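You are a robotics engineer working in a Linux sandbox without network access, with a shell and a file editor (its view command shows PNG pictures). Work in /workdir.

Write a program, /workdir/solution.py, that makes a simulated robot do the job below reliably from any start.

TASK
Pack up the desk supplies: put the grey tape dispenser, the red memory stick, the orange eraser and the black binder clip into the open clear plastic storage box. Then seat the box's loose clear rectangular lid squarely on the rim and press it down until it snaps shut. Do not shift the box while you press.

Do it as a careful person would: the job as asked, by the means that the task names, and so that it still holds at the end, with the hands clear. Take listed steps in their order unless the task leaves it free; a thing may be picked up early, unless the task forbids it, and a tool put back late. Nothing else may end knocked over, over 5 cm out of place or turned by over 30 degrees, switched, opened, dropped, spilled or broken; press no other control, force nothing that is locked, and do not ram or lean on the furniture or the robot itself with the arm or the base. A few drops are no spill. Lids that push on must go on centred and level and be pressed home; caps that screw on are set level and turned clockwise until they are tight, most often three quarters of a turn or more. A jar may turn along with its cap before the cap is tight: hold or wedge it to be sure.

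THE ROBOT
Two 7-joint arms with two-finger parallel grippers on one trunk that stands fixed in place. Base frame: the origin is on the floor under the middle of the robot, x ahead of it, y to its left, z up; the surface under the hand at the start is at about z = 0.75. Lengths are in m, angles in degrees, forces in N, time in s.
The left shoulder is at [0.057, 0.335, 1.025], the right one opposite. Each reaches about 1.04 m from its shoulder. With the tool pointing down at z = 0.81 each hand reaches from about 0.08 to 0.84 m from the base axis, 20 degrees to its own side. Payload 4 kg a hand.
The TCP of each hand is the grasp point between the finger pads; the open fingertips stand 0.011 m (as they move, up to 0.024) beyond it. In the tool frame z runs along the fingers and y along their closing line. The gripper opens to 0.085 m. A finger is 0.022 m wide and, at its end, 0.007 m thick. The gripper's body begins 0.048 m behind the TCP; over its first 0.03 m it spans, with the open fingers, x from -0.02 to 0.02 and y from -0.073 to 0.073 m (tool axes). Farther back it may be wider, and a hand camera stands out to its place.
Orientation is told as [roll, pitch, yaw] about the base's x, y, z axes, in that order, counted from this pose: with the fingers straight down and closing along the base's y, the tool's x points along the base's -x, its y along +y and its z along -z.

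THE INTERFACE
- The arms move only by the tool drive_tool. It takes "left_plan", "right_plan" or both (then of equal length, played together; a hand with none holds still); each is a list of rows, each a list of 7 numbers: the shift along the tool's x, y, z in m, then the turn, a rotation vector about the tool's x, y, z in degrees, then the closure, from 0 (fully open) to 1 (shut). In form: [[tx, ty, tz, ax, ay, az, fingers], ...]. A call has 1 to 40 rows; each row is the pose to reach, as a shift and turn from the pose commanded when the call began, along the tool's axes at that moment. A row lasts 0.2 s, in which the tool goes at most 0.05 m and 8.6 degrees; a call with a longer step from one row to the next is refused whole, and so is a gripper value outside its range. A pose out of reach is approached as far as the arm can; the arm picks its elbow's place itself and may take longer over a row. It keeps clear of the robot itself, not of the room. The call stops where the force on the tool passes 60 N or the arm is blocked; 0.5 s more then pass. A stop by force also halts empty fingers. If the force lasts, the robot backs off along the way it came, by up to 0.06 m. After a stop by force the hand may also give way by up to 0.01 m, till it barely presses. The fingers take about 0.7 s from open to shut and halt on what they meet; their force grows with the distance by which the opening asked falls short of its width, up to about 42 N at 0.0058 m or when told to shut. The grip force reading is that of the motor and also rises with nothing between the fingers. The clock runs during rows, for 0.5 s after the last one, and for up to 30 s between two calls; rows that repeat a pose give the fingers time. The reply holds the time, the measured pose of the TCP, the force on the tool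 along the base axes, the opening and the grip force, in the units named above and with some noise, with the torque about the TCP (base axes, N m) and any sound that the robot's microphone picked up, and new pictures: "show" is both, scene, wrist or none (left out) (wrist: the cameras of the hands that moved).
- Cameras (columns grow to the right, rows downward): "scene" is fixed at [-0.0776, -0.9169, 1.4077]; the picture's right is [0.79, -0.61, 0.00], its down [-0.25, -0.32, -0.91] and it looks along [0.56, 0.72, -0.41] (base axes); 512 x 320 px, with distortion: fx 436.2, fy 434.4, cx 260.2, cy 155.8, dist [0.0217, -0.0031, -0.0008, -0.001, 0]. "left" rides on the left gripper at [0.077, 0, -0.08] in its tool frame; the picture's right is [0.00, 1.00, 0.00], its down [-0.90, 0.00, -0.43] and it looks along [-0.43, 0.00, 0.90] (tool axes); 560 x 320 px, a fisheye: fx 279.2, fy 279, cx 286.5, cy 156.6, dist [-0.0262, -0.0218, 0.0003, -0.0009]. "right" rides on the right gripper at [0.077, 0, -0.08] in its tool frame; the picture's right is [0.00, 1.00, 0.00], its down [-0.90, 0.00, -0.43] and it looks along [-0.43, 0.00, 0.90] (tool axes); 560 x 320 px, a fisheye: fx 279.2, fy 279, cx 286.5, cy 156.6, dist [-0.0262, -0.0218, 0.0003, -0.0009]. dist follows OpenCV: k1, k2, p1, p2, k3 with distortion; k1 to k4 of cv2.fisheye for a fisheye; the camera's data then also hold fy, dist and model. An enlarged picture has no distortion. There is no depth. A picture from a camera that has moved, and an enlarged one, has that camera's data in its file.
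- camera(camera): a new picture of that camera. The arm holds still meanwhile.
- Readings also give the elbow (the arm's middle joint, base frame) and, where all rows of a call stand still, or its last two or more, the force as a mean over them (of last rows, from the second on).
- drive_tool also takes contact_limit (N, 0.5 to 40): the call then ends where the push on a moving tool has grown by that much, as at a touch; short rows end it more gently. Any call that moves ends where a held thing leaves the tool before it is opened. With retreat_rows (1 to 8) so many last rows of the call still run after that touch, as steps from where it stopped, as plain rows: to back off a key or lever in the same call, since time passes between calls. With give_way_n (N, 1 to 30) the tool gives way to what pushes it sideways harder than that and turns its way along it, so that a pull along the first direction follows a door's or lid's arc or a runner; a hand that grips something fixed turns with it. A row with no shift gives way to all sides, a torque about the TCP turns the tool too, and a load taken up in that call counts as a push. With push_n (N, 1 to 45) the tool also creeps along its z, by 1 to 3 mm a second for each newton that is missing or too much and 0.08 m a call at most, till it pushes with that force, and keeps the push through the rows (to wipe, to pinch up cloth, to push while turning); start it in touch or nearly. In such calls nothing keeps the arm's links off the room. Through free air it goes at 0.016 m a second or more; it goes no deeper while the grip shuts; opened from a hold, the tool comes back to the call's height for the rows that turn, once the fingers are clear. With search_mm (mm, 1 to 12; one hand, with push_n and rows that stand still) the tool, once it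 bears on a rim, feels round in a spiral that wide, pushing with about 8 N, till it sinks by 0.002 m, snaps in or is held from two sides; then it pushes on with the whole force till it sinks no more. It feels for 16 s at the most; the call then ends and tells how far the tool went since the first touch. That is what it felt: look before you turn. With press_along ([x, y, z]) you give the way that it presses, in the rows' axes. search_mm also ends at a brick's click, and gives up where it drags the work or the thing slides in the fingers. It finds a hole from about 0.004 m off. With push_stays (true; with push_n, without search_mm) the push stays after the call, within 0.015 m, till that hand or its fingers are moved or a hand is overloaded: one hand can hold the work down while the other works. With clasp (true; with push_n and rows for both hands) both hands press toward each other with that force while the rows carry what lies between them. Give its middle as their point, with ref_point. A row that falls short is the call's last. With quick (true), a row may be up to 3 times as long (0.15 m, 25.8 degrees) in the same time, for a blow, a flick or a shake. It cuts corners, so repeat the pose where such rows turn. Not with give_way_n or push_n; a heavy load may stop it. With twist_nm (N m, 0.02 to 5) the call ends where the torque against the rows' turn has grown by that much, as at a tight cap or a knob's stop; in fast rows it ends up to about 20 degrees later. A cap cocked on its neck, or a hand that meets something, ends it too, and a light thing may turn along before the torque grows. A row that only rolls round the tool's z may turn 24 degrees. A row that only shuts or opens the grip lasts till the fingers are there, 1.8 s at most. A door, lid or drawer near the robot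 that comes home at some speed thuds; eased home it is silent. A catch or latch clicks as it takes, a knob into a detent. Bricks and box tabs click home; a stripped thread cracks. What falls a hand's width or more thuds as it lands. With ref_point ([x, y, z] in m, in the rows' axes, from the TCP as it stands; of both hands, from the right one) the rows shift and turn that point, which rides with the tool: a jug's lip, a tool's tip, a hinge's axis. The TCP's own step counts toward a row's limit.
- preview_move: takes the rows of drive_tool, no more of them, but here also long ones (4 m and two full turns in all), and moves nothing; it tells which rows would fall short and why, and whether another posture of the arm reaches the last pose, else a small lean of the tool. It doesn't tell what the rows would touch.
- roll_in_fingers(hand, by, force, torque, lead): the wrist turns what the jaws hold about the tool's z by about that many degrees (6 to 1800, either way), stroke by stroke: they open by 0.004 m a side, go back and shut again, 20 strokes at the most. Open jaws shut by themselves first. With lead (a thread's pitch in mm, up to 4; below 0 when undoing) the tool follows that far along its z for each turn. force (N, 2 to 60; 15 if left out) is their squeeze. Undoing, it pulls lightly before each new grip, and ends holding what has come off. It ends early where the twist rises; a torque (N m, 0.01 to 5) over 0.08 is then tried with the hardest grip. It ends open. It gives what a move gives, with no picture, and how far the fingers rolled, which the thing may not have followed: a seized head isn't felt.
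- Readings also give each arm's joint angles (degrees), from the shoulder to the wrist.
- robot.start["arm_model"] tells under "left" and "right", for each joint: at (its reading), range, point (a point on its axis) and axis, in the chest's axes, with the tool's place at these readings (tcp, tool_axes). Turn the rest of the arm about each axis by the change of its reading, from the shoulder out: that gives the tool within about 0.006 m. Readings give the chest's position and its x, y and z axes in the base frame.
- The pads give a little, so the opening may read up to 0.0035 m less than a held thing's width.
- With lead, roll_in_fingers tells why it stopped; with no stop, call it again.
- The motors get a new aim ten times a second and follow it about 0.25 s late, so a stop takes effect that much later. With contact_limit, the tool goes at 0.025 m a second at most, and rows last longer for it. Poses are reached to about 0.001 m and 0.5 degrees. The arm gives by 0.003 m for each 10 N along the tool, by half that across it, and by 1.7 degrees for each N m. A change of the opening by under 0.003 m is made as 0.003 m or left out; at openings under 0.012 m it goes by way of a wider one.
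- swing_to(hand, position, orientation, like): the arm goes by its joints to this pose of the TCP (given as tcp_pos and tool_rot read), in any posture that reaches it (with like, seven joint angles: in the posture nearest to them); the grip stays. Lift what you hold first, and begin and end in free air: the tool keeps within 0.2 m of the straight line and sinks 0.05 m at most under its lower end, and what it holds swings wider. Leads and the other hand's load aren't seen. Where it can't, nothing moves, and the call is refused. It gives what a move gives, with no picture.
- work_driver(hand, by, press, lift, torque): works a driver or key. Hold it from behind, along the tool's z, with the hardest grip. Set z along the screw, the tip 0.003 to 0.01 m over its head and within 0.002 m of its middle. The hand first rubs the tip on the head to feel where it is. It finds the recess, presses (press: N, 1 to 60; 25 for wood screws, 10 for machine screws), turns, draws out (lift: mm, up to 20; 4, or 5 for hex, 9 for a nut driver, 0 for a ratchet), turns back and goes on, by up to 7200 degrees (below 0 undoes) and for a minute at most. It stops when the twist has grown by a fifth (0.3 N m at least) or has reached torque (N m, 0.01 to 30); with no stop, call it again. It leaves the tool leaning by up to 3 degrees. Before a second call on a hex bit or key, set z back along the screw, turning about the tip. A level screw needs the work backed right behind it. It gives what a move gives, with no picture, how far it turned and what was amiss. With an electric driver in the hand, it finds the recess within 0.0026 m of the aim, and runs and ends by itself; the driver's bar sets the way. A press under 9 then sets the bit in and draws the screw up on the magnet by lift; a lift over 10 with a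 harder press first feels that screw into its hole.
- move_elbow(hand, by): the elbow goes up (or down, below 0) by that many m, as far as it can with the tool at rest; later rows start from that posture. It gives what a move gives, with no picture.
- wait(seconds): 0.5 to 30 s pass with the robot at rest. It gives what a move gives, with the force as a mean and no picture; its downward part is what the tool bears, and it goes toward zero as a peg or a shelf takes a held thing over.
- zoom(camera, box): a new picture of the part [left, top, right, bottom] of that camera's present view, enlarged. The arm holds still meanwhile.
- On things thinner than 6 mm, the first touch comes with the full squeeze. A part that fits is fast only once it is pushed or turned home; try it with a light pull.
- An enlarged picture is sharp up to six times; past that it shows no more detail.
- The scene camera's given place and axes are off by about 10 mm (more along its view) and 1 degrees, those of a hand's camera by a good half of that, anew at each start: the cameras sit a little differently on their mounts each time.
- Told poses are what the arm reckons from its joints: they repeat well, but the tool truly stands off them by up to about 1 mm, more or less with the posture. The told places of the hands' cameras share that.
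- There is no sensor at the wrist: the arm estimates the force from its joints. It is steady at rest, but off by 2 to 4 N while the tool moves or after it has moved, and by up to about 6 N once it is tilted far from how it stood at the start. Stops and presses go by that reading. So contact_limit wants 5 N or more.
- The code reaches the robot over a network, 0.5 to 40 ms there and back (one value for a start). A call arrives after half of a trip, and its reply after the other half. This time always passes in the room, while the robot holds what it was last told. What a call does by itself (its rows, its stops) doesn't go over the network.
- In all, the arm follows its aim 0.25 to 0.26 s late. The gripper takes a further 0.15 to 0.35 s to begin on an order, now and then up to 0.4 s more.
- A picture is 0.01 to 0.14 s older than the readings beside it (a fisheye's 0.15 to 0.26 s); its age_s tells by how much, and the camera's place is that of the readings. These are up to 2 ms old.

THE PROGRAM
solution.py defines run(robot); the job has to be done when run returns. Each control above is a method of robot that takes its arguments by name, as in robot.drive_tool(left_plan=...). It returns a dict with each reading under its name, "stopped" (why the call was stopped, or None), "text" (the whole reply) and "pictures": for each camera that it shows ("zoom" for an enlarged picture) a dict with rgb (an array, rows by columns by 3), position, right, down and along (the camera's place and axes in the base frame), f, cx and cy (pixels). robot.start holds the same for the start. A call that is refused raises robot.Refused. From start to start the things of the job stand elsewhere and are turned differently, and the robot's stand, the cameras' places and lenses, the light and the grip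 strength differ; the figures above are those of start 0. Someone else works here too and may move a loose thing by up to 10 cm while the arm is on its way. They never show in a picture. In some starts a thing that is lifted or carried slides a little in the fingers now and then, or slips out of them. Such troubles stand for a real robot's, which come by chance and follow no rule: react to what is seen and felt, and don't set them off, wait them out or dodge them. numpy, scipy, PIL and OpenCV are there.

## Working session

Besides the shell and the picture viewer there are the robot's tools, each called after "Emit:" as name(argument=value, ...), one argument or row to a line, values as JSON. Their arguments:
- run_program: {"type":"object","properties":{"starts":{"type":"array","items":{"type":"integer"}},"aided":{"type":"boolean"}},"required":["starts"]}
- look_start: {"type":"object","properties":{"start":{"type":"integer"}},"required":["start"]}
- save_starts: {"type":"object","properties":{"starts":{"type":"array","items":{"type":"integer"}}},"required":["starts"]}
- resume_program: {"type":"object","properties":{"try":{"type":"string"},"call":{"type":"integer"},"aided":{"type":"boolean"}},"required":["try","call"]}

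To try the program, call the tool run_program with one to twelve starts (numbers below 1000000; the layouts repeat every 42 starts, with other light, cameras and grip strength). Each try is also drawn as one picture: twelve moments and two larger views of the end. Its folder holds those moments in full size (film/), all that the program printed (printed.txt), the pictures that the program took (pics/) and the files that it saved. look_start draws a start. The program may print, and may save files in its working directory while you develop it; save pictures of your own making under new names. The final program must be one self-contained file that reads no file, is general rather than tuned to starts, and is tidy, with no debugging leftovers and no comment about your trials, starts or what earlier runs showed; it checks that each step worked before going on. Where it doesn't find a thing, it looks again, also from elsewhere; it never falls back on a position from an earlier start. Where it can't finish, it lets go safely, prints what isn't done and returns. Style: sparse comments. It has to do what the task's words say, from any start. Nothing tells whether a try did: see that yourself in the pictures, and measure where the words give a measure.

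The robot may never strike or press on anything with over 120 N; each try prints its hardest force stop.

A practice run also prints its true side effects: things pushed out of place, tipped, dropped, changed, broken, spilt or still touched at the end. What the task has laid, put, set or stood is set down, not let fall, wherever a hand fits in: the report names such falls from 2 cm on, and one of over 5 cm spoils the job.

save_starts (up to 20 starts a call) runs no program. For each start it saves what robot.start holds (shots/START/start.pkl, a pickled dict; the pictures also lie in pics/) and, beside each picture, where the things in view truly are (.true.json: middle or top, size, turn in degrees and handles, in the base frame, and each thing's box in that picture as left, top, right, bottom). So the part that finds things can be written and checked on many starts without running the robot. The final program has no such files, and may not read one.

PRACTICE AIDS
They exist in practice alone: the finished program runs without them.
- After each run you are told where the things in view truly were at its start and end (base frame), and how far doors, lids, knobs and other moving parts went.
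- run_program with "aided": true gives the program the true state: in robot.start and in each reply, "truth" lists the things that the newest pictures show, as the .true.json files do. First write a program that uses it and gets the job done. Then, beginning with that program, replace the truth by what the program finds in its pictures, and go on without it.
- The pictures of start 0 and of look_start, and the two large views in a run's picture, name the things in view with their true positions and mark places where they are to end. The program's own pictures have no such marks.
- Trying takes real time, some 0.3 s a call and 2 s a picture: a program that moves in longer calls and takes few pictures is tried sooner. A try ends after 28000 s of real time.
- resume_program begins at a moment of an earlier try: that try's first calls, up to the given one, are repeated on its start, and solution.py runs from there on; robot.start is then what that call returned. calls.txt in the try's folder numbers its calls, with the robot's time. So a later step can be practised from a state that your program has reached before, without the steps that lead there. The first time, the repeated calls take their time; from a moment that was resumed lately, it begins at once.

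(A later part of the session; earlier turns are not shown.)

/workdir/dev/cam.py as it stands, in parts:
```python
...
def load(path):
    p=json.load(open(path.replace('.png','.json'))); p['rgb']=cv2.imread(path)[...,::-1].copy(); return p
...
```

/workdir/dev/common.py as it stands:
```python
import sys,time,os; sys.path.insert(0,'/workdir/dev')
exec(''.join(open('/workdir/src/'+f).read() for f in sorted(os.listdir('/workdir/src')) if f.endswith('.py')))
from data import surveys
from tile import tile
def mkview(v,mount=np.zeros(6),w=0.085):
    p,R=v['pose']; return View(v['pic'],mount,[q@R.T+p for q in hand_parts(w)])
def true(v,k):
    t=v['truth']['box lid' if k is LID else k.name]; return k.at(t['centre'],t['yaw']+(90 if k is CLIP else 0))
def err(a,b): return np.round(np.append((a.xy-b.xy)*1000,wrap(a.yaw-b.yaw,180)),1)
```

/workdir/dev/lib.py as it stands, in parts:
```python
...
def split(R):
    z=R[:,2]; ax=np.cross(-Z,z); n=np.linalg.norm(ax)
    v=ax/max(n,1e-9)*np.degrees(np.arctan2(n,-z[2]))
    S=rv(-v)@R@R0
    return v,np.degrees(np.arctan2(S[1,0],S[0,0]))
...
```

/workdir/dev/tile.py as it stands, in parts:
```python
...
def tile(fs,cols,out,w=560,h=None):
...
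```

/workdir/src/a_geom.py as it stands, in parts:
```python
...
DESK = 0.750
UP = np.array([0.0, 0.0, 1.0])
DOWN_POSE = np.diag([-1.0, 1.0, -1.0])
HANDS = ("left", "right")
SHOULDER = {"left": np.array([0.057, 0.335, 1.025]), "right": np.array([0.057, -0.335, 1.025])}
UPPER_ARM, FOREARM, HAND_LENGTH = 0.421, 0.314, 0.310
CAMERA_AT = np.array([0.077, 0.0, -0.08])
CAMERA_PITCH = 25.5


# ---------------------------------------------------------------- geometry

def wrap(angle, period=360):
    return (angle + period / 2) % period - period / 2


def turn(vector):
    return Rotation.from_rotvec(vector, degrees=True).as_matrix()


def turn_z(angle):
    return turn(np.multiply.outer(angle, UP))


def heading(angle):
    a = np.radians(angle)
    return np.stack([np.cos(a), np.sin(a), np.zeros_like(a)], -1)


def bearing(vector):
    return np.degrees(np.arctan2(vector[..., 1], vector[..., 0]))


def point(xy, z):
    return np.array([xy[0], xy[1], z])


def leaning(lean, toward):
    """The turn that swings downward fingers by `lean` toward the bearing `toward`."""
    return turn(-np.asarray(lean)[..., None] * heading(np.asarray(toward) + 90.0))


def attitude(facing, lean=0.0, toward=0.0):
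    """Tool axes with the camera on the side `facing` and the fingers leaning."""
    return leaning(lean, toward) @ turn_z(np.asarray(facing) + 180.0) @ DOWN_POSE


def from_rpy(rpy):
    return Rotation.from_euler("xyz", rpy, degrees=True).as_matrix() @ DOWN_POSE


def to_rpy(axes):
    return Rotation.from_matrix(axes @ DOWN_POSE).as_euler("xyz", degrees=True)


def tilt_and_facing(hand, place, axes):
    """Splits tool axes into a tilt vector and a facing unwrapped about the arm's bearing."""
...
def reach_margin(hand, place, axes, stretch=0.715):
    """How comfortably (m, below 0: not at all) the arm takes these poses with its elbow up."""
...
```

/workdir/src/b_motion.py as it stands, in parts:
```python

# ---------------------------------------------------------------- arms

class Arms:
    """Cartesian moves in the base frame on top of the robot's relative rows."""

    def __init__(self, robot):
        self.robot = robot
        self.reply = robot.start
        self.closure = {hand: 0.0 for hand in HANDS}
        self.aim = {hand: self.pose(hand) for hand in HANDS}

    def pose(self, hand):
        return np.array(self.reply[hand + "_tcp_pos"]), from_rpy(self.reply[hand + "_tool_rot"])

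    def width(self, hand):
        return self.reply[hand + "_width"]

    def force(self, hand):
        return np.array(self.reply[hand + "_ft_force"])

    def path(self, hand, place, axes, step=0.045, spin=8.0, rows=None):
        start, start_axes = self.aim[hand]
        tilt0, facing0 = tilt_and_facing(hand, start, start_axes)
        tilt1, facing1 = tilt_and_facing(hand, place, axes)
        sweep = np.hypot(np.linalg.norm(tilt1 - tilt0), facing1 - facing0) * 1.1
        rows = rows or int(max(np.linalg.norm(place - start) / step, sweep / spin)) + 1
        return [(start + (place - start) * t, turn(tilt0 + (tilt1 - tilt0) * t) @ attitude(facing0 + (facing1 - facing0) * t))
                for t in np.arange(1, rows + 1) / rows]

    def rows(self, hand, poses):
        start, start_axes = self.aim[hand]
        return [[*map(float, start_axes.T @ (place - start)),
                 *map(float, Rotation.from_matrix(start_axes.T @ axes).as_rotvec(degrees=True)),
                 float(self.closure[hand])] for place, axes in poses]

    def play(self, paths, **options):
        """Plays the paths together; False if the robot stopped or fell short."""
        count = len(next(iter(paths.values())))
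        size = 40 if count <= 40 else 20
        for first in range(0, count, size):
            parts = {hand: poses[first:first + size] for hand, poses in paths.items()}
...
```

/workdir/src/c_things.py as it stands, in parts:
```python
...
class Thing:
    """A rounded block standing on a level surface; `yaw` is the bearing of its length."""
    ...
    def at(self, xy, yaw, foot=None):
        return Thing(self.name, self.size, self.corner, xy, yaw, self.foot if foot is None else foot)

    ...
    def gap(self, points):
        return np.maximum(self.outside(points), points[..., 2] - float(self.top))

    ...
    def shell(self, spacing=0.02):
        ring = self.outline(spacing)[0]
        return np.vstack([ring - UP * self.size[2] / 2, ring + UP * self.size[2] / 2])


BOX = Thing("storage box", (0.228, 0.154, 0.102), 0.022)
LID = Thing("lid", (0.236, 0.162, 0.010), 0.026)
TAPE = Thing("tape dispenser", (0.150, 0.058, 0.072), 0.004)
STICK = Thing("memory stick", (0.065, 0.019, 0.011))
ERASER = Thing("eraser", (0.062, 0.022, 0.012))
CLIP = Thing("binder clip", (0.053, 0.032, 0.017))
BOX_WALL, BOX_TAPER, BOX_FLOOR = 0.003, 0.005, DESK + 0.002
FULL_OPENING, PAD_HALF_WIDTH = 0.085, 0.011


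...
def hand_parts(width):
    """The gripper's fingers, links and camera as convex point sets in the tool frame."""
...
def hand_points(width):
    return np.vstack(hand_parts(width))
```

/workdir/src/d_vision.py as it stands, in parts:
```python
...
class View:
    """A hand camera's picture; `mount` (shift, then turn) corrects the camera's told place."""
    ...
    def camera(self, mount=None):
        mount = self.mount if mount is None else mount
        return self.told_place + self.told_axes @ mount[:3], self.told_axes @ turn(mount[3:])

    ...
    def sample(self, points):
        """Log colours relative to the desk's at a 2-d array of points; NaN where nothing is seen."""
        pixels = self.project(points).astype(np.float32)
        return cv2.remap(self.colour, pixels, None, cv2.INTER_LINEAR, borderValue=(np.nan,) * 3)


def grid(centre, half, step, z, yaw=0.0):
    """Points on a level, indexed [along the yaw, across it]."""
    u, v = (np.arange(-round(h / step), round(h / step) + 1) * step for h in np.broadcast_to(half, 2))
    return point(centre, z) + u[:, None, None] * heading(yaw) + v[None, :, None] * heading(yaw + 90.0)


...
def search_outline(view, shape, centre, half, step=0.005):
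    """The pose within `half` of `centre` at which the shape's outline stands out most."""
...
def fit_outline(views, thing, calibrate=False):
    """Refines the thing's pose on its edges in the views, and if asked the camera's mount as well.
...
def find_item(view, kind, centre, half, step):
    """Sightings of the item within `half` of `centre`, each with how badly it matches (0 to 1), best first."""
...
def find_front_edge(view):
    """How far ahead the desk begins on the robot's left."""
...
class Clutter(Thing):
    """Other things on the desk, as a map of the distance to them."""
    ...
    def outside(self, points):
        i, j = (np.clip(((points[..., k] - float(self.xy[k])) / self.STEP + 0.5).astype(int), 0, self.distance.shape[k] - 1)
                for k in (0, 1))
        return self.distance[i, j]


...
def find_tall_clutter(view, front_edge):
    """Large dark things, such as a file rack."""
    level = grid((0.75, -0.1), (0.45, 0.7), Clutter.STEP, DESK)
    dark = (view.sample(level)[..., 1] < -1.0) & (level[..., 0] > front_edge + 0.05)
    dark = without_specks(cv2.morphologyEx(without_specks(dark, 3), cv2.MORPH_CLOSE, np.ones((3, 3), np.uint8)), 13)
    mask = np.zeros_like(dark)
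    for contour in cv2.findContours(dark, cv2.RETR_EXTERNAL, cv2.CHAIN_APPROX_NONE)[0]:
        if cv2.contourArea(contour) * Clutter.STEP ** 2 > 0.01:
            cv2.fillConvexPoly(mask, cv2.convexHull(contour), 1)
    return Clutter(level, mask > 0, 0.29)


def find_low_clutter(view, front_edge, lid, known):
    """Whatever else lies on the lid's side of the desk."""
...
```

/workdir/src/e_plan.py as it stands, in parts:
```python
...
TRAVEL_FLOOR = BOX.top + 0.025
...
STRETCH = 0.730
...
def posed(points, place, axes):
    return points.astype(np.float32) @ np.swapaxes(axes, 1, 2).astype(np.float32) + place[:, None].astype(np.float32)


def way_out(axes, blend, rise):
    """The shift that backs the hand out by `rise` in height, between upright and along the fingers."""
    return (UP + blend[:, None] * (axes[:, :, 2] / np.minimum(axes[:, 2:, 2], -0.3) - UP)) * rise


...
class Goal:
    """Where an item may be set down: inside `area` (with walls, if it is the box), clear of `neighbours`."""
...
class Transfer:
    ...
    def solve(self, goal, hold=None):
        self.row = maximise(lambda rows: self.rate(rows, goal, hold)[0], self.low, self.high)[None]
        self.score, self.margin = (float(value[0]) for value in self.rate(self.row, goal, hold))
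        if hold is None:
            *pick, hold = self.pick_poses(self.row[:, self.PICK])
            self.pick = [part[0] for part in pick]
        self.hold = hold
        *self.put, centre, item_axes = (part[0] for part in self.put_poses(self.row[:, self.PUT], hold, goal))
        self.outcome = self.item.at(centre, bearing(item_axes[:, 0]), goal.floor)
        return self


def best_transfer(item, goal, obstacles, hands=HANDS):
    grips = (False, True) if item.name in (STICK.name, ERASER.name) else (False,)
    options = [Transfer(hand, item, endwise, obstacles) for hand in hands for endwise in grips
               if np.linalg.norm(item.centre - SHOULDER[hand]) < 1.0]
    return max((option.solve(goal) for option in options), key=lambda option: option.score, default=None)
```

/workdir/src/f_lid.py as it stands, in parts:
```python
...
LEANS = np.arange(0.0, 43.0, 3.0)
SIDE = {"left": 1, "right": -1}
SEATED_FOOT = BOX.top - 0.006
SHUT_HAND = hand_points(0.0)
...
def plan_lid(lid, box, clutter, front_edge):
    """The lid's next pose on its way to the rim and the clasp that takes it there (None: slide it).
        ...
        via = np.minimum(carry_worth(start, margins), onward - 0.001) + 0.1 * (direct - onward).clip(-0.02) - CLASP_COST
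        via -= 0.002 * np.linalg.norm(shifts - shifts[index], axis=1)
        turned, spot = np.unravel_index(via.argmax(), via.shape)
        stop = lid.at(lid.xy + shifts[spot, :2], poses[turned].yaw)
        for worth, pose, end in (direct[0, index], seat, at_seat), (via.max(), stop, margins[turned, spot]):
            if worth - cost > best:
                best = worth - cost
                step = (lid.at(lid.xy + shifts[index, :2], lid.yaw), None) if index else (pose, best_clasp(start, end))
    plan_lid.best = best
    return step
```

```bash
cd /workdir; python - <<'E'
import re
p='src/b_motion.py'
open(p,'w').write('''

# ---------------------------------------------------------------- arms

def between(hand, start, end, step=0.045, spin=8.0, rows=None):
    """Evenly spaced poses up to `end`; the turn never goes round behind the wrist."""
    (tilt0, facing0), (tilt1, facing1) = tilt_and_facing(hand, *start), tilt_and_facing(hand, *end)
    sweep = np.hypot(np.linalg.norm(tilt1 - tilt0), facing1 - facing0) * 1.1
    rows = rows or int(max(np.linalg.norm(end[0] - start[0]) / step, sweep / spin)) + 1
    t = np.arange(1, rows + 1)[:, None] / rows
    axes = turn(tilt0 + (tilt1 - tilt0) * t) @ attitude(facing0 + (facing1 - facing0) * t[:, 0])
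    return list(zip(start[0] + (end[0] - start[0]) * t, axes))


class Arms:
    """Cartesian moves in the base frame on top of the robot's relative rows."""

    def __init__(self, robot):
        self.robot = robot
        self.reply = robot.start
        self.closure = {hand: 0.0 for hand in HANDS}
        self.aim = {hand: self.pose(hand) for hand in HANDS}
        self.snapped = False

    def pose(self, hand):
        return np.array(self.reply[hand + "_tcp_pos"]), from_rpy(self.reply[hand + "_tool_rot"])

    def width(self, hand):
        return self.reply[hand + "_width"]

    def force(self, hand):
        return np.array(self.reply[hand + "_ft_force"])

    def rows(self, hand, poses):
        start, start_axes = self.aim[hand]
        return [[*map(float, start_axes.T @ (place - start)),
                 *map(float, Rotation.from_matrix(start_axes.T @ axes).as_rotvec(degrees=True)),
                 float(self.closure[hand])] for place, axes in poses]

    def play(self, paths, rest=0, **options):
        """Plays the paths together; False if the robot stopped or fell short."""
        paths = {hand: poses + poses[-1:] * rest for hand, poses in paths.items()}
        count = len(next(iter(paths.values())))
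        size = 40 if count <= 40 else 30
        for first in range(0, count, size):
            parts = {hand: poses[first:first + size] for hand, poses in paths.items()}
            plans = {hand + "_plan": self.rows(hand, poses) for hand, poses in parts.items()}
            self.reply = self.robot.drive_tool(**plans, **options)
            self.snapped |= "snap" in self.reply["text"]
            halted = bool(self.reply["stopped"]) or "out of reach" in self.reply["text"]
            for hand, poses in parts.items():
                self.aim[hand] = self.pose(hand) if halted else poses[-1]
            if halted:
                return False
        return True

    def move(self, hand, place, axes=None, step=0.045, **options):
        end = place, self.aim[hand][1] if axes is None else axes
        return self.play({hand: between(hand, self.aim[hand], end, step)}, **options)

    def move_both(self, poses, step=0.045, **options):
        rows = max(len(between(hand, self.aim[hand], pose, step)) for hand, pose in poses.items())
        return self.play({hand: between(hand, self.aim[hand], pose, rows=rows) for hand, pose in poses.items()}, **options)

    def set_fingers(self, hand, width):
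        self.closure[hand] = 1 - width / FULL_OPENING
        self.play({hand: [self.aim[hand]]}, rest=1)

    def swing(self, hand, place, axes):
        self.reply = self.robot.swing_to(hand=hand, position=[float(v) for v in place],
                                         orientation=[float(v) for v in to_rpy(axes)], like=list(READY_JOINTS))
        self.aim[hand] = self.pose(hand)
        return not self.reply["stopped"]
''')
p='src/a_geom.py'; s=open(p).read()
s=s.replace('''CAMERA_PITCH = 25.5
''','''CAMERA_PITCH = 25.5
READY_JOINTS = (0, 20, 0, 70, 0, 60, 0)
FULL_OPENING, PAD_HALF_WIDTH = 0.085, 0.011
''').replace('''HANDS = ("left", "right")
''','''HANDS = ("left", "right")
SIDE = {"left": 1, "right": -1}
''')
open(p,'w').write(s)
p='src/c_things.py'; s=open(p).read()
s=s.replace('FULL_OPENING, PAD_HALF_WIDTH = 0.085, 0.011\n','')
open(p,'w').write(s)
p='src/f_lid.py'; s=open(p).read()
s=s.replace('SIDE = {"left": 1, "right": -1}\n','').replace("    plan_lid.best = best\n","    note('lid plan', best, step and (step[0].xy, step[0].yaw, step[0].foot, step[1]))\n")
open(p,'w').write(s)
p='src/d_vision.py'; s=open(p).read()
s=s.replace('''    """Large dark things, such as a file rack."""''','''    """Large dark things such as a file rack, which is low at its front and tall behind."""''')
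s=s.replace('''    return Clutter(level, mask > 0, 0.29)
''','''    depth = level[..., 0] - level[..., 0][mask > 0].min(initial=9.0)
    return [Clutter(level, mask > 0, 0.102), Clutter(level, (mask > 0) & (depth > 0.11), 0.29)]
''')
open(p,'w').write(s)
p='src/e_plan.py'; s=open(p).read()
s=s.replace('''def way_out(axes''','''def headroom(points, place, axes, clutter):
    """How far a hand with these points stays, in each pose, from all that stands on the desk."""
    points = posed(points, place, axes)
    return np.minimum.reduce([points[..., 2] - TRAVEL_FLOOR] + [thing.gap(points) - 0.02 for thing in clutter]).min(1)


def route(hand, start, end, points, clutter):
    """Poses through the free air, straight if that suits the arm, else by a detour."""
    place, axes = between(hand, start, end, rows=2)[0]
    arm = bearing(place - SHOULDER[hand])
    routes = []
    for rise, pull, lean in product((0, 0.03, 0.08), (0, 0.08), (0, 20)):
        via = place + rise * UP - pull * heading(arm), leaning(lean, arm) @ axes
        poses = between(hand, start, via) + between(hand, via, end)
        along = [np.array(part) for part in zip(*poses)]
        room = np.minimum(headroom(points, *along, clutter) + 0.004, reach_margin(hand, *along, STRETCH) + 0.002)
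        routes.append((0.03 * (rise + pull) + 0.0001 * lean - np.minimum(room, 0).sum(), poses))
    return min(routes, key=lambda option: option[0])[1]


def viewpoint(hand, target, distance, facing, points, clutter):
    """The free tool pose whose camera looks at the target most steeply, from at least this distance.

    `facing` is the wished-for turn of the camera's side from the arm's bearing."""
    arm = bearing(target - SHOULDER[hand])
    tilt, side = (v.ravel() for v in np.meshgrid(np.arange(-21.0, 46.0, 3.0), np.arange(-90.0, 91.0, 10.0)))
    swing = leaning(tilt, arm + 0 * tilt)
    axes = swing @ attitude(arm + side, CAMERA_PITCH + 0 * side, arm + side)
    options = []
    for extra in (0.0, 0.03, 0.07, 0.14):
        place = target + (distance + extra) * (swing @ UP) - axes @ CAMERA_AT
        room = np.minimum(reach_margin(hand, place, axes, 0.705), headroom(points, place, axes, clutter))
        cost = abs(tilt) + 0.6 * abs(side - facing) + 300 * extra - 1e4 * np.minimum(room, 0) + 200 * (room < 0)
        options.append((cost.min(), place[cost.argmin()], axes[cost.argmin()]))
    return min(options, key=lambda option: option[0])[1:]


def way_out(axes''')
s=s.replace('''               if np.linalg.norm(item.centre - SHOULDER[hand]) < 1.0]
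    return max((option.solve(goal) for option in options), key=lambda option: option.score, default=None)''','''               if SIDE[hand] * item.xy[1] > -0.2]
    return max((option.solve(goal) for option in options), key=lambda option: option.score)''')
s=s.replace("def best_transfer(item, goal, obstacles, hands=HANDS):","def best_transfer(item, goal, obstacles):").replace("for hand in hands for endwise","for hand in HANDS for endwise")
open(p,'w').write(s)
E
cat > src/g_site.py <<'E'


# ---------------------------------------------------------------- getting about and finding things

SURVEY = {"left": ((0.56, 0.25), (0.76, 0.25)), "right": ((0.56, -0.25), (0.76, -0.15))}
SURVEY_SHIFTS = ((0.0, 0.0), (0.03, 0.1), (-0.03, -0.1))
SURVEY_HEIGHT = 0.46
ITEMS = (CLIP, ERASER, STICK, TAPE)
EMPTY = np.zeros((0, 3))


class Stuck(Exception):
    """The job can't be taken further."""


def nearer_hand(xy):
    return "left" if xy[1] > 0.02 else "right"


def apart(one, other):
    """How far an outline point moves between two poses of a thing."""
    return np.linalg.norm(one.xy - other.xy) + np.radians(abs(wrap(one.yaw - other.yaw, 180))) * one.size[0] / 2


def sightings(views, kind):
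    found = [sighting for view in views for sighting in find_item(view, kind, view.camera()[0], (0.3, 0.42), 0.002)]
    distinct = []
    for item, _ in sorted(found, key=lambda sighting: sighting[1]):
        if all(np.linalg.norm(item.xy - other.xy) > 0.06 for other in distinct):
            distinct.append(item)
    return distinct


def best_outline(views, shape, centre, half):
    fits = [fit_outline([view], search_outline(view, shape, centre, half)) for view in views]
    return max(fits, key=lambda fit: fit[1])


class Site:
    """The robot at the desk, and what it knows of the things there."""

    def __init__(self, robot):
        self.robot, self.arms = robot, Arms(robot)
        self.mounts = {hand: np.zeros(6) for hand in HANDS}
        self.load = {hand: EMPTY for hand in HANDS}
        self.items, self.clutter = {}, []
        self.box = self.lid = self.front_edge = None

    def bulk(self, hand):
        return np.vstack([hand_points(self.arms.width(hand))[::3], self.load[hand]])

    def travel(self, hand, place, axes):
        arms = self.arms
        arrived = arms.play({hand: route(hand, arms.aim[hand], (place, axes), self.bulk(hand), self.clutter)}, rest=2)
        arms.aim[hand] = arms.pose(hand)
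        return arrived

    def viewpoint(self, hand, target, distance, facing=0.0):
        return viewpoint(hand, target, distance, facing, self.bulk(hand), self.clutter)

    def park(self, hand):
        place, axes = self.viewpoint(hand, np.array([0.48, 0.47 * SIDE[hand], DESK]), SURVEY_HEIGHT)
        if np.linalg.norm(self.arms.aim[hand][0] - place) > 0.02:
            self.travel(hand, place, axes)

    def make_way(self, hand):
        self.park(HANDS[hand == "left"])

    def snap(self, hand):
        place, axes = self.arms.pose(hand)
        hidden = [part @ axes.T + place for part in hand_parts(self.arms.width(hand)) + [self.load[hand]]]
        return View(self.robot.camera(camera=hand)["pictures"][hand], self.mounts[hand], hidden)

    def look(self, hand, target, distance, facing=0.0):
        self.make_way(hand)
        if not len(self.load[hand]):
            self.arms.closure[hand] = 0.0
        self.travel(hand, *self.viewpoint(hand, target, distance, facing))
        return self.snap(hand)

    def survey(self, hand, shift):
        return [self.look(hand, point(np.add(spot, shift), DESK), SURVEY_HEIGHT) for spot in SURVEY[hand]]

    def calibrate(self, hand, thing, survey):
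        """Finds how the hand's camera sits on its mount by looking at one outline from several sides."""
        views = [self.look(hand, point(thing.xy, thing.top), distance, facing)
                 for distance, facing in ((0.29, -60), (0.35, 0), (0.29, 60), (0.23, 0))]
        thing, _ = fit_outline(views + survey, thing, calibrate=True)
        thing, quality = fit_outline(views, thing)
        note('calibrated', hand, thing, quality, views[0].mount * (1000, 1000, 1000, 1, 1, 1))
        if quality < 0.5:
            return None
        self.mounts[hand] = views[0].mount
        return thing

    def get_bearings(self):
        for hand in HANDS:
            self.arms.swing(hand, *self.viewpoint(hand, np.array([0.48, 0.47 * SIDE[hand], DESK]), SURVEY_HEIGHT))
        for shift in SURVEY_SHIFTS:
            left = self.survey("left", shift)
            self.lid = self.calibrate("left", best_outline(left, LID, (0.72, 0.25), (0.27, 0.3))[0], left)
            if self.lid:
                break
        else:
            raise Stuck("the lid was not found")
        self.front_edge = find_front_edge(left[0])
        for shift in SURVEY_SHIFTS:
            right = self.survey("right", shift)
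            self.clutter = find_tall_clutter(right[1], self.front_edge)
            self.box = self.calibrate("right", best_outline(right, BOX, (0.72, -0.1), (0.27, 0.3))[0], right)
            if self.box:
                break
        else:
            raise Stuck("the box was not found")
        for kind in ITEMS:
            found = sightings(left + right, kind)
            note('survey', len(found), *found[:1])
            if found:
                self.items[kind.name] = found[0]
        self.clutter = find_tall_clutter(right[1], self.front_edge)
        self.clutter.append(find_low_clutter(left[1], self.front_edge, self.lid, [self.lid, self.box, *self.items.values()]))
        note('front edge', self.front_edge, site=self)

    def leads(self, kind):
        """Places where the item may be; looks further afield as they run out."""
        last = self.items.get(kind.name)
        if last:
            yield last
            for facing in (40, -40):
                yield from sightings([self.look(nearer_hand(last.xy), last.centre, 0.4, facing)], kind)[:2]
        for shift, hand in product(SURVEY_SHIFTS, HANDS):
            yield from sightings(self.survey(hand, shift), kind)[:3]

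    def locate_item(self, kind):
        """The item as seen from close above, or None."""
        for item in self.leads(kind):
            for _ in range(3):
                aimed = item
                view = self.look(nearer_hand(item.xy), point(item.xy, item.top), 0.25)
                item, badness = (find_item(view, kind, item.xy, 0.14, 0.001) + [(None, 1.0)])[0]
                note('close look', kind.name, item, badness)
                if item is None or np.linalg.norm(item.xy - aimed.xy) < 0.03:
                    break
            if badness < 0.55:
                self.items[kind.name] = item
                return item
        return None

    def locate_outline(self, hand, thing):
        """The box or lid as seen from above, near where it was last."""
        for distance, facing in (0.27, 0), (0.42, 50), (0.42, -50):
            view = self.look(hand, point(thing.xy, thing.top), distance, facing)
            found, quality = fit_outline([view], thing)
            if quality < 0.55 or apart(found, thing) > 0.012:
                found, _ = best_outline([view], thing, thing.xy, 0.6 * distance)
                found, quality = fit_outline([self.look(hand, point(found.xy, found.top), 0.27)], found)
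            note('outline', hand, found, quality)
            if quality > 0.5:
                return found
        raise Stuck(f"the {thing.name} was not found again")

    def in_box(self, item):
        return self.box.outside(item.centre) < 0

    def locate_box(self, hand):
        old, new = self.box, self.locate_outline(hand, self.box)
        twist = wrap(new.yaw - old.yaw, 180)
        for name, item in self.items.items():
            if self.in_box(item):
                self.items[name] = item.at(new.centre + turn_z(twist) @ (item.centre - old.centre), item.yaw + twist)
        self.box = new.at(new.xy, old.yaw + twist)
E
cat > src/h_pack.py <<'E'


# ---------------------------------------------------------------- packing

GUARD = 10.0


def others(site, kind):
    return [item for name, item in site.items.items() if name != kind.name]


def obstacles(site, kind):
    return [site.box, site.lid, *site.clutter, *others(site, kind)]


def box_goal(site, kind):
    """The dispenser goes to the box's near end; the small things keep out of its way."""
    box = site.box
    packed = [item for item in others(site, kind) if site.in_box(item)]
    if kind.name == TAPE.name:
        inward = heading(box.yaw) * np.sign((box.centre - SHOULDER["right"]) @ heading(box.yaw))
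        return Goal(box, site.clutter + packed, lambda shell: 0.1 * (shell.mean(1) - box.centre) @ inward)
    if TAPE.name not in site.items:
        return Goal(box, site.clutter + packed, lambda shell: 0.0)
    reserved = best_transfer(site.items[TAPE.name], box_goal(site, TAPE), obstacles(site, TAPE)).outcome
    return Goal(box, site.clutter + packed, lambda shell: 0.6 * np.maximum(0.007 - reserved.outside(shell).min(1), 0))


def desk_goal(site, kind):
    """A free patch of desk that both hands reach, with the item's length pointing away from the robot."""
    around = obstacles(site, kind)
    spots = grid((site.front_edge + 0.17, -0.05), (0.1, 0.25), 0.01, DESK).reshape(-1, 3)
    room = np.minimum.reduce([thing.outside(spots) for thing in around])
    spot = spots[(np.minimum(room, 0.13) - 0.1 * abs(spots[:, 1] + 0.05) - 0.1 * spots[:, 0]).argmax()]
    return Goal(Thing("desk", (0.03, 0.03, 0.0), xy=spot), around, lambda shell: 0.1 * np.ptp(shell[..., 1], axis=1))


def choose_transfer(site, item):
    """Straight into the box, or by way of a free spot if the item lies badly for that."""
    around, goal = obstacles(site, item), box_goal(site, item)
    plan = best_transfer(item, goal, around)
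    note('plan', item.name, plan.hand, plan.endwise, plan.score, plan.margin, plan.row[0].round(2))
    if plan.margin < 0.003 or (plan.score < 0.004 and not plan.heavy):
        aside = best_transfer(item, desk_goal(site, item), around)
        onward = best_transfer(aside.outcome, goal, around)
        note('aside', aside.hand, aside.score, aside.margin, aside.outcome.xy, 'onward', onward.hand, onward.score, onward.margin)
        if min(aside.score + 0.006, onward.score) > plan.score + 0.004:
            return aside
    return plan


def holding(site, plan):
    return plan.item.size[1:].min() - 0.004 < site.arms.width(plan.hand) < plan.width + 0.005


def still_there(view, item):
    if np.isnan(view.sample(grid(item.xy, item.size[:2] / 2 + 0.005, 0.004, item.top, item.yaw))).mean() > 0.05:
        note('hidden', item.name)
        return True
    found = find_item(view, item, item.xy, 0.07, 0.001)
    note('pre-grasp', *(found[0] if found else ()))
    return any(apart(seen, item) < 0.012 for seen, _ in found)


def back_out(site, plan, poses, opening):
    place, _, back = poses
    site.arms.set_fingers(plan.hand, opening)
    site.load[plan.hand] = EMPTY
    return site.arms.move(plan.hand, place + back, step=0.02)


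def pick(site, plan):
    """Takes the item and lifts it; False if it wasn't where it was expected."""
    arms, hand = site.arms, plan.hand
    place, axes, back = plan.pick
    site.make_way(hand)
    arms.closure[hand] = 0.0
    if not site.travel(hand, place + back, axes) or not still_there(site.snap(hand), plan.item):
        return False
    arms.set_fingers(hand, plan.opening)
    arms.move(hand, place, axes, step=0.01, contact_limit=GUARD)
    if arms.pose(hand)[0][2] < place[2] + 0.003:
        arms.set_fingers(hand, 0.0)
        note('gripped', arms.width(hand), plan.width, plan.item)
        if holding(site, plan):
            offset, item_axes = plan.hold
            site.load[hand] = posed(plan.item.shell(), offset, item_axes)[0]
            arms.move(hand, place + back, step=0.02)
            return True
    back_out(site, plan, plan.pick, plan.opening)
    return False


def put(site, plan):
    """Sets the held item down, or notes where it was lost; False if it is still in the hand."""
    arms, hand = site.arms, plan.hand
    place, axes, back = plan.put
    arrived = holding(site, plan) and site.travel(hand, place + back, axes)
    if arrived and plan.goal.walled:
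        box, quality = fit_outline([site.snap(hand)], site.box)
        note('box before put', box, quality, apart(box, site.box))
        arrived = quality > 0.15 and apart(box, site.box) < 0.005
    if arrived:
        arms.move(hand, place + 0.001 * UP, axes, step=0.01, contact_limit=GUARD)
    height = arms.pose(hand)[0][2] - place[2]
    note('put', height, arms.width(hand), arms.force(hand), plan.outcome)
    if holding(site, plan) and height > 0.015:
        if arrived:
            arms.move(hand, place + back, step=0.02)
        return False
    site.items[plan.item.name] = plan.outcome.at(plan.outcome.xy if arrived else arms.pose(hand)[0], plan.outcome.yaw)
    if arrived:
        back_out(site, plan, plan.put, plan.release)
    site.load[hand] = EMPTY
    return True


def put_back(site, plan):
    place, axes, back = plan.pick
    site.travel(plan.hand, place + back, axes)
    site.arms.move(plan.hand, place, axes, step=0.01, contact_limit=GUARD)
    back_out(site, plan, plan.pick, plan.opening)


def pack(site, kind):
    for _ in range(8):
        item = site.locate_item(kind)
        if item is None:
            raise Stuck(f"the {kind.name} was not found")
        if site.in_box(item):
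            return
        plan = choose_transfer(site, item)
        if not pick(site, plan):
            continue
        for _ in range(3):
            if put(site, plan):
                break
            site.locate_box(plan.hand)
            plan.solve((box_goal if plan.goal.walled else desk_goal)(site, kind), plan.hold)
        else:
            put_back(site, plan)
    raise Stuck(f"the {kind.name} could not be put into the box")
E
cat > src/z_run.py <<'E'


def run(robot):
    site = Site(robot)
    try:
        site.get_bearings()
        for kind in ITEMS:
            pack(site, kind)
    except Stuck as trouble:
        print("Not done:", trouble)
    for hand in HANDS:
        site.park(hand)
E
python - <<'E'
p='/workdir/src/e_plan.py'; s=open(p).read()
s=s.replace("        self.hold = hold\n","        self.goal, self.hold = goal, hold\n")
open(p,'w').write(s)
E
cat > dev/debug.py <<'E'


# ================= DEV ONLY
import pickle, time, traceback
DBG = dict(truth={}, pics=[], n=0, t=0.0, last=None)
def _true(th):
    t = DBG['truth'].get('box lid' if th.name == 'lid' else th.name)
    return t and th.at(t['centre'], t['yaw'] + 90 * (th.name == CLIP.name))
def _fmt(v):
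    if isinstance(v, Thing):
        s = f'<{v.name[:6]} {v.xy[0]:.3f},{v.xy[1]:.3f},{wrap(v.yaw):.0f}'
        t = _true(v)
        if t: s += f' err {(v.xy[0]-t.xy[0])*1e3:.1f},{(v.xy[1]-t.xy[1])*1e3:.1f},{wrap(v.yaw-t.yaw,180 if v.size[0]>0.2 else 360):.1f}'
        return s + '>'
    if isinstance(v, (float, np.floating)): return f'{v:.4g}' if abs(v) > 1 else f'{v:.4f}'
    if isinstance(v, np.ndarray): return '[' + ' '.join(f'{x:.3g}' for x in v.ravel()) + ']'
    if isinstance(v, tuple): return '(' + ' '.join(map(_fmt, v)) + ')'
    return str(v)
LOG = []
def note(*a, site=None):
    LOG.append(f"#{DBG['n']} t{DBG['t']:.0f} " + ' '.join(map(_fmt, a)))
    if site: DBG['site'] = site
class Proxy:
    def __init__(s, r): s.r = r; s.start = r.start; s.seen(r.start, 'start', {})
    def seen(s, rep, name, k):
        for t in rep.get('truth') or []:
            o = DBG['truth'].get(t['name'])
            if o and t['name'] in ('storage box', 'box lid', *[i.name for i in ITEMS]):
                d = np.subtract(t['centre'], o['centre'])
                if np.linalg.norm(d) > 0.0025 or abs(wrap(t['yaw'] - o['yaw'])) > 2:
                    note('   TRUE', t['name'], t['centre'], t['yaw'], 'tilt', t.get('tilt'), t.get('foot_top_z'))
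            DBG['truth'][t['name']] = t
        if 'left_tcp_pos' in rep: DBG['last'] = rep; DBG['t'] = rep['t']
        odd = [l for l in rep.get('text', '').split('\n') if l and not l.startswith(('t:', 'left_', 'right_', 'chest', 'left joints', 'right joints'))]
        if odd and name not in ('camera', 'start'):
            note('   SAYS', name, ' | '.join(odd)[:260], *[(h[0], np.array(rep[h + '_tcp_pos']), np.array(rep[h + '_ft_force']), np.round(rep[h + '_joint angles'])) for h in HANDS if h + '_plan' in k])
        for h in HANDS:
            if h + '_plan' in k and rep[h + '_joint angles'][5] < 0: note('   WRIST', h, np.round(rep[h + '_joint angles']))
        if name == 'camera':
            h = k['camera']; r = DBG['last']
            DBG['pics'].append(dict(n=DBG['n'], hand=h, pic=rep['pictures'][h], pose=(np.array(r[h + '_tcp_pos']), from_rpy(r[h + '_tool_rot'])), width=r[h + '_width'], truth=dict(DBG['truth'])))
    def __getattr__(s, name):
        f = getattr(s.r, name)
        if name == 'Refused': return f
        def call(**k):
            DBG['n'] += 1
            rep = f(**k); s.seen(rep, name, k); return rep
        return call
_run = run
def run(robot):
    t0 = time.process_time()
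    try: _run(Proxy(robot))
    except Exception: LOG.append(traceback.format_exc()); print(LOG[-1][-600:])
    open('log.txt', 'w').write('\n'.join(LOG) + '\n')
    s = DBG.get('site')
    pickle.dump(dict(pics=DBG['pics'], mounts=s and s.mounts, front_edge=s and s.front_edge), open('pics.pkl', 'wb'))
    print('calls', DBG['n'], 'pics', len(DBG['pics']), 'cpu', round(time.process_time() - t0))
E
cat > dev/build.py <<'E'
import sys,os,re
src=''.join(open('/workdir/src/'+f).read() for f in sorted(os.listdir('/workdir/src')) if f.endswith('.py'))
if sys.argv[1]=='final':
    src=''.join(l for l in src.splitlines(True) if not re.match(r'\s*note\(',l))
else:
    src+=open('/workdir/dev/debug.py').read()
    for f in sys.argv[2:]: src+=open(f).read()
compile(src,'solution.py','exec')
open('/workdir/solution.py','w').write(src); print(len(src.splitlines()),'lines')
E
sed -i "s#^from data import surveys#def note(*a,**k): pass\nfrom data import surveys#" dev/common.py
python dev/build.py dev; python -m pyflakes solution.py 2>&1 | head
```

```text
1238 lines
python3.13: No module named pyflakes
```

Emit:
run_program(
  starts=[0],
  aided=true,
)

```text
start 0: the program ran to its end; ended at 242 s after 111 calls; force stops 0; side effects: storage box was pushed out of place; tape is still touched; picture: runs/021_start0/film.png
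truly, at the start (base frame, m): tape dispenser middle [0.507, -0.267, 0.786], turned 55.0 degrees; storage box middle [0.768, -0.091, 0.801], turned -104.0 degrees; memory stick middle [0.518, 0.179, 0.755], turned 144.0 degrees; eraser middle [0.588, -0.011, 0.756], turned 78.0 degrees; binder clip middle [0.578, 0.447, 0.758], turned -168.0 degrees
truly, at the end (base frame, m): tape dispenser middle [0.444, -0.46, 1.079], turned 162.0 degrees; storage box middle [0.693, -0.19, 0.801], turned -110.0 degrees; memory stick middle [0.742, -0.126, 0.759], turned 133.0 degrees; eraser middle [0.657, -0.161, 0.76], turned 70.0 degrees; binder clip middle [0.694, -0.118, 0.762], turned 42.0 degrees
truly, parts that move: stapler arm turns from -22 (shut) to 0 (open) degrees: -22 at the start, -22 to -22 on the way, -22 at the end; clip box lid turns from 0 (shut) to 150 (open) degrees: -0 at the start, -0 to -0 on the way, -0 at the end; clear report folder cover flap turns from 0 (shut) to 180 (open) degrees: -0 at the start, -0 to -0 on the way, -0 at the end
Not done: the storage box was not found again
calls 111 pics 35 cpu 11
```

```bash
cd /workdir; cut -c1-260 runs/021_start0/log.txt
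```

```text
#14 t32 calibrated left <lid 0.820,0.220,90 err -0.4,0.0,-0.2> 0.8114 [0.889 -0.626 -2.28 0.182 -0.213 -0.131]
#27 t53 calibrated right <storag 0.767,-0.090,76 err -0.6,1.2,0.2> 0.8137 [1.66 7.71 -1.03 0.393 0.215 -0.33]
#27 t53 survey 2 <binder 0.579,0.445,-76 err 1.3,-2.5,2.5>
#27 t53 survey 1 <eraser 0.586,-0.009,80 err -1.5,2.0,1.8>
#27 t53 survey 1 <memory 0.518,0.179,144 err 0.0,-0.1,0.2>
#27 t53 survey 1 <tape d 0.504,-0.272,-125 err -3.5,-5.4,-180.0>
#27 t53 front edge 0.4800
#30 t60 close look binder clip <binder 0.577,0.444,-80 err -1.1,-2.5,-1.6> 0.1030
#30 t60 plan binder clip left False 0.0028 0.0048 [0.41 22.5 -5.21 -0.02 0.56 -0.33 -0.25 -180 -3.86 -26.2 0.28]
#30 t60 aside left 0.0156 0.0120 [0.665 -0.291] onward right 0.0169 0.0117
#32 t65 pre-grasp <binder 0.577,0.444,-79 err -0.6,-2.8,-0.7> 0.1181
#35 t74 gripped 0.0319 0.0320 <binder 0.577,0.444,-80 err -0.1,-2.5,-1.6>
#36 t74    TRUE binder clip [0.582, 0.417, 0.886] -168 tilt 0 [0.877, 0.894]
#37 t76    TRUE binder clip [0.609, -0.278, 0.888] 90 tilt 12 [0.875, 0.9]
#38 t80    TRUE binder clip [0.668, -0.292, 0.761] 90 tilt 12 [0.748, 0.773]
#38 t86 put 0.0008 0.0319 [1.2 0.7 0.3] <binder 0.665,-0.291,-180 err -3.0,0.7,0.1>
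#39 t86    TRUE binder clip [0.668, -0.293, 0.758] 91 tilt 0 [0.75, 0.767]
#43 t97 close look binder clip <binder 0.665,-0.290,178 err -2.9,2.7,-3.0> 0.1407
#43 t97 plan binder clip right False 0.0196 0.0120 [0.9 -6.11 -0.07 -0.02 0.73 0.28 0.17 63 8.61 -12.8 0.63]
#45 t99 pre-grasp <binder 0.672,-0.292,-177 err 3.6,1.1,2.4> 0.1988
#48 t106    TRUE binder clip [0.667, -0.292, 0.758] 87 tilt 0 [0.75, 0.767]
#48 t108 gripped 0.0319 0.0320 <binder 0.665,-0.290,178 err -1.9,1.7,1.0>
#49 t108    TRUE binder clip [0.677, -0.292, 0.885] 88 tilt 0 [0.877, 0.894]
#50 t110    TRUE binder clip [0.749, -0.041, 0.886] 50 tilt 17 [0.87, 0.902]
#51 t112 box before put <storag 0.768,-0.091,76 err -0.5,0.3,0.2> 0.2830 0.0009
#52 t112    TRUE binder clip [0.761, -0.023, 0.767] 50 tilt 17 [0.751, 0.783]
#52 t118 put 0.0055 0.0319 [-1.6 -1.5 5.3] <binder 0.758,-0.022,139 err -3.1,1.1,-1.3>
#53 t118    TRUE binder clip [0.761, -0.021, 0.762] 49 tilt 0 [0.754, 0.771]
#56 t124 close look binder clip <binder 0.759,-0.017,138 err -1.9,3.6,-0.7> 0.0641
#58 t126 close look eraser <eraser 0.587,-0.009,79 err -1.4,2.5,1.0> 0.1617
#58 t126 plan eraser right True 0.0155 0.0111 [0.86 6.68 -0.18 0 0.55 0.07 0.28 0.35 15.1 6.52 0.63]
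#60 t130 pre-grasp <eraser 0.588,-0.009,78 err -0.2,2.4,0.2> 0.1408
#63 t139 gripped 0.0619 0.0620 <eraser 0.587,-0.009,79 err -1.4,2.5,0.0>
#64 t139    TRUE eraser [0.58, -0.009, 0.882] 79 tilt 1 [0.875, 0.888]
#65 t141    TRUE eraser [0.73, -0.086, 0.89] 75 tilt 17 [0.876, 0.905]
#66 t143 box before put <storag 0.769,-0.090,76 err 1.4,1.5,0.2> 0.2925 0.0021
#67 t143    TRUE eraser [0.731, -0.065, 0.768] 75 tilt 17 [0.754, 0.783]
#67 t148 put 0.0037 0.0619 [1.3 -1.1 4.4] <eraser 0.730,-0.065,75 err -1.2,-0.2,0.4>
#68 t148    TRUE eraser [0.729, -0.066, 0.76] 76 tilt 0 [0.754, 0.766]
#71 t154 close look eraser <eraser 0.728,-0.065,77 err -0.8,1.3,0.8> 0.1466
#74 t160 close look memory stick <memory 0.517,0.178,144 err -1.2,-0.6,0.0> 0.0783
#74 t160 plan memory stick right False 0.0146 0.0097 [0.75 15.9 -0.22 -0 0.46 0.32 -0.17 59.9 25.8 -5.59 0.76]
#77 t168 pre-grasp <memory 0.518,0.179,144 err -0.5,0.4,0.5> 0.0633
#80 t177 gripped 0.0188 0.0190 <memory 0.517,0.178,144 err -0.2,0.4,0.0>
#81 t177    TRUE memory stick [0.503, 0.188, 0.882] 144 tilt 0 [0.877, 0.888]
#82 t179    TRUE memory stick [0.78, -0.051, 0.893] 139 tilt 26 [0.877, 0.909]
#83 t182 box before put <storag 0.767,-0.091,76 err -0.7,-0.2,0.2> 0.2830 0.0014
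#84 t182    TRUE memory stick [0.81, -0.025, 0.77] 139 tilt 26 [0.754, 0.786]
#84 t187 put 0.0018 0.0188 [0.6 0 3.2] <memory 0.810,-0.025,139 err -0.3,-0.4,-0.2>
#85 t187    TRUE memory stick [0.81, -0.023, 0.759] 139 tilt 0 [0.754, 0.765]
#88 t194 close look memory stick <memory 0.809,-0.021,139 err -0.9,1.8,-0.5> 0.0593
#90 t196 close look tape dispenser <tape d 0.507,-0.265,55 err 0.4,1.7,0.0> 0.1705
#90 t196 plan tape dispenser right False 0.0113 0.0062 [0.97 8.45 -0 0 0.87 -0.1 0 -180 6.14 -1.74 0.49]
#92 t202 pre-grasp <tape d 0.507,-0.267,55 err 0.2,-0.2,0.0> 0.2196
#95 t211 gripped 0.0580 0.0580 <tape d 0.507,-0.265,55 err 0.4,1.7,0.0>
#96 t211    TRUE tape dispenser [0.516, -0.254, 0.913] 55 tilt 0 [0.877, 0.949]
#97 t213    TRUE tape dispenser [0.758, -0.127, 0.919] -104 tilt 7 [0.874, 0.963]
#98 t219 box before put <storag 0.767,-0.090,76 err -1.6,1.2,0.2> 0.0000 0.0000
#98 t219 put 0.1255 0.0580 [0.2 -0.1 -5.5] <tape d 0.762,-0.111,-104 err 4.1,16.1,0.2>
#99 t219    TRUE tape dispenser [0.736, -0.102, 1.008] -161 tilt 17 [0.952, 1.064]
#101 t223    TRUE tape dispenser [0.879, -0.188, 1.001] -169 tilt 26 [0.936, 1.066]
#102 t225 outline right <storag 0.936,-0.176,172 err 166.7,-85.0,-84.4> 0.0000
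#103 t225    TRUE tape dispenser [0.711, -0.136, 1.151] -109 tilt 23 [1.086, 1.216]
#105 t228    TRUE tape dispenser [0.929, -0.199, 0.982] 177 tilt 37 [0.906, 1.057]
#106 t231 outline right <storag 1.016,-0.192,160 err 246.8,-100.7,83.7> 0.0000
#107 t231    TRUE tape dispenser [0.693, -0.086, 1.14] 147 tilt 23 [1.075, 1.204]
#109 t234    TRUE tape dispenser [0.893, 0.046, 0.906] -156 tilt 35 [0.833, 0.978]
#109 t234    TRUE storage box [0.765, -0.097, 0.801] -106 tilt 0 [0.75, 0.852]
#109 t234    TRUE memory stick [0.808, -0.03, 0.759] 137 tilt 0 [0.754, 0.765]
#109 t234    TRUE eraser [0.726, -0.071, 0.76] 75 tilt 0 [0.754, 0.766]
#109 t234    TRUE binder clip [0.76, -0.026, 0.762] 47 tilt 0 [0.754, 0.771]
#109 t238    SAYS drive_tool stops so far: 1 | stopped in row 12 (right hand): the arm was blocked; the commanded pose is now the measured one (r [0.886 0.0435 0.928] [1.5 -0.2 -6.6] [16 65 -29 43 44 29 -22])
#110 t238 outline right <storag 0.987,0.090,12 err 222.4,187.2,-62.0> 0.0000
#111 t238    TRUE tape dispenser [0.444, -0.46, 1.079] 162 tilt 12 [1.028, 1.13]
#111 t238    TRUE storage box [0.693, -0.19, 0.801] -110 tilt 0 [0.75, 0.852]
#111 t238    TRUE memory stick [0.742, -0.126, 0.759] 133 tilt 0 [0.754, 0.765]
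#111 t238    TRUE eraser [0.657, -0.161, 0.76] 70 tilt 0 [0.754, 0.766]
#111 t238    TRUE binder clip [0.694, -0.118, 0.762] 42 tilt 0 [0.754, 0.771]
#111 t242    SAYS drive_tool stops so far: 1 (r [0.447 -0.46 1.1] [0.4 -0.1 -5.7] [-46 -5 -24 106 -5 53 6])
```

View /workdir/runs/021_start0/film.png

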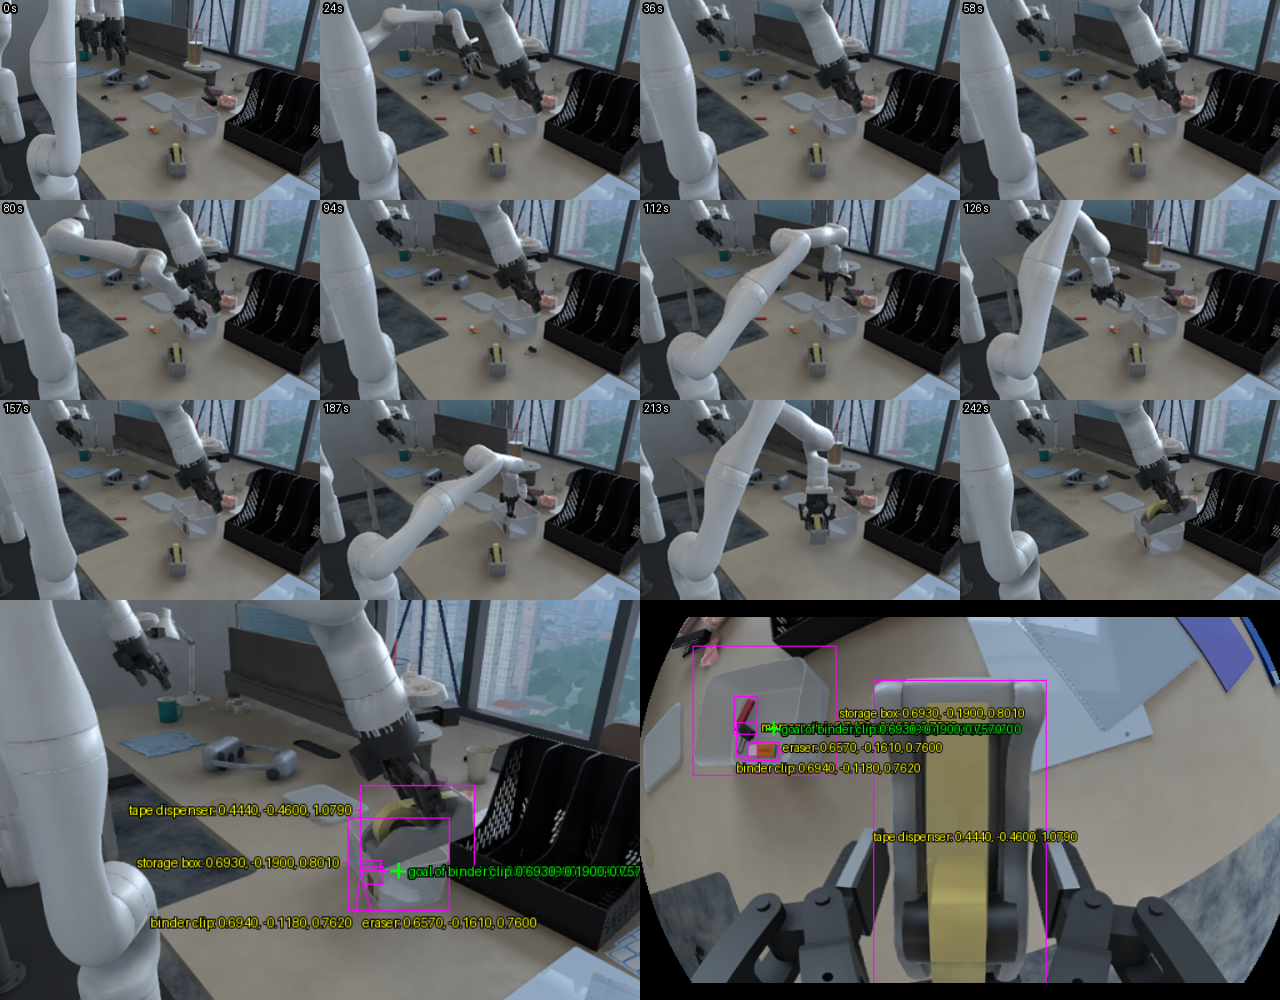

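```bash
cd /workdir; cat > dev/pics.py <<'E'
import sys,pickle,cv2,numpy as np
sys.path.insert(0,'/workdir/dev'); from tile import tile
# usage: pics.py run out cols n1 n2 ...
D=pickle.load(open(f'/workdir/runs/{sys.argv[1]}/pics.pkl','rb'))
ims=[]
for p in D['pics']:
    if len(sys.argv)<4 or str(p['n']) in sys.argv[3:]:
        im=np.array(p['pic']['rgb'])[...,::-1].copy(); cv2.putText(im,f"{p['n']} {p['hand']}",(5,18),0,.6,(0,255,255),1); ims.append(im)
c=int(sys.argv[2]); tile(ims,c,'/workdir/viz/p.png',*( (560,320) if c<=3 else (350,200)))
E
python dev/pics.py 021_start0 3 51 66 83 98 100 104 88 92 45
```

```text
(no output)
```

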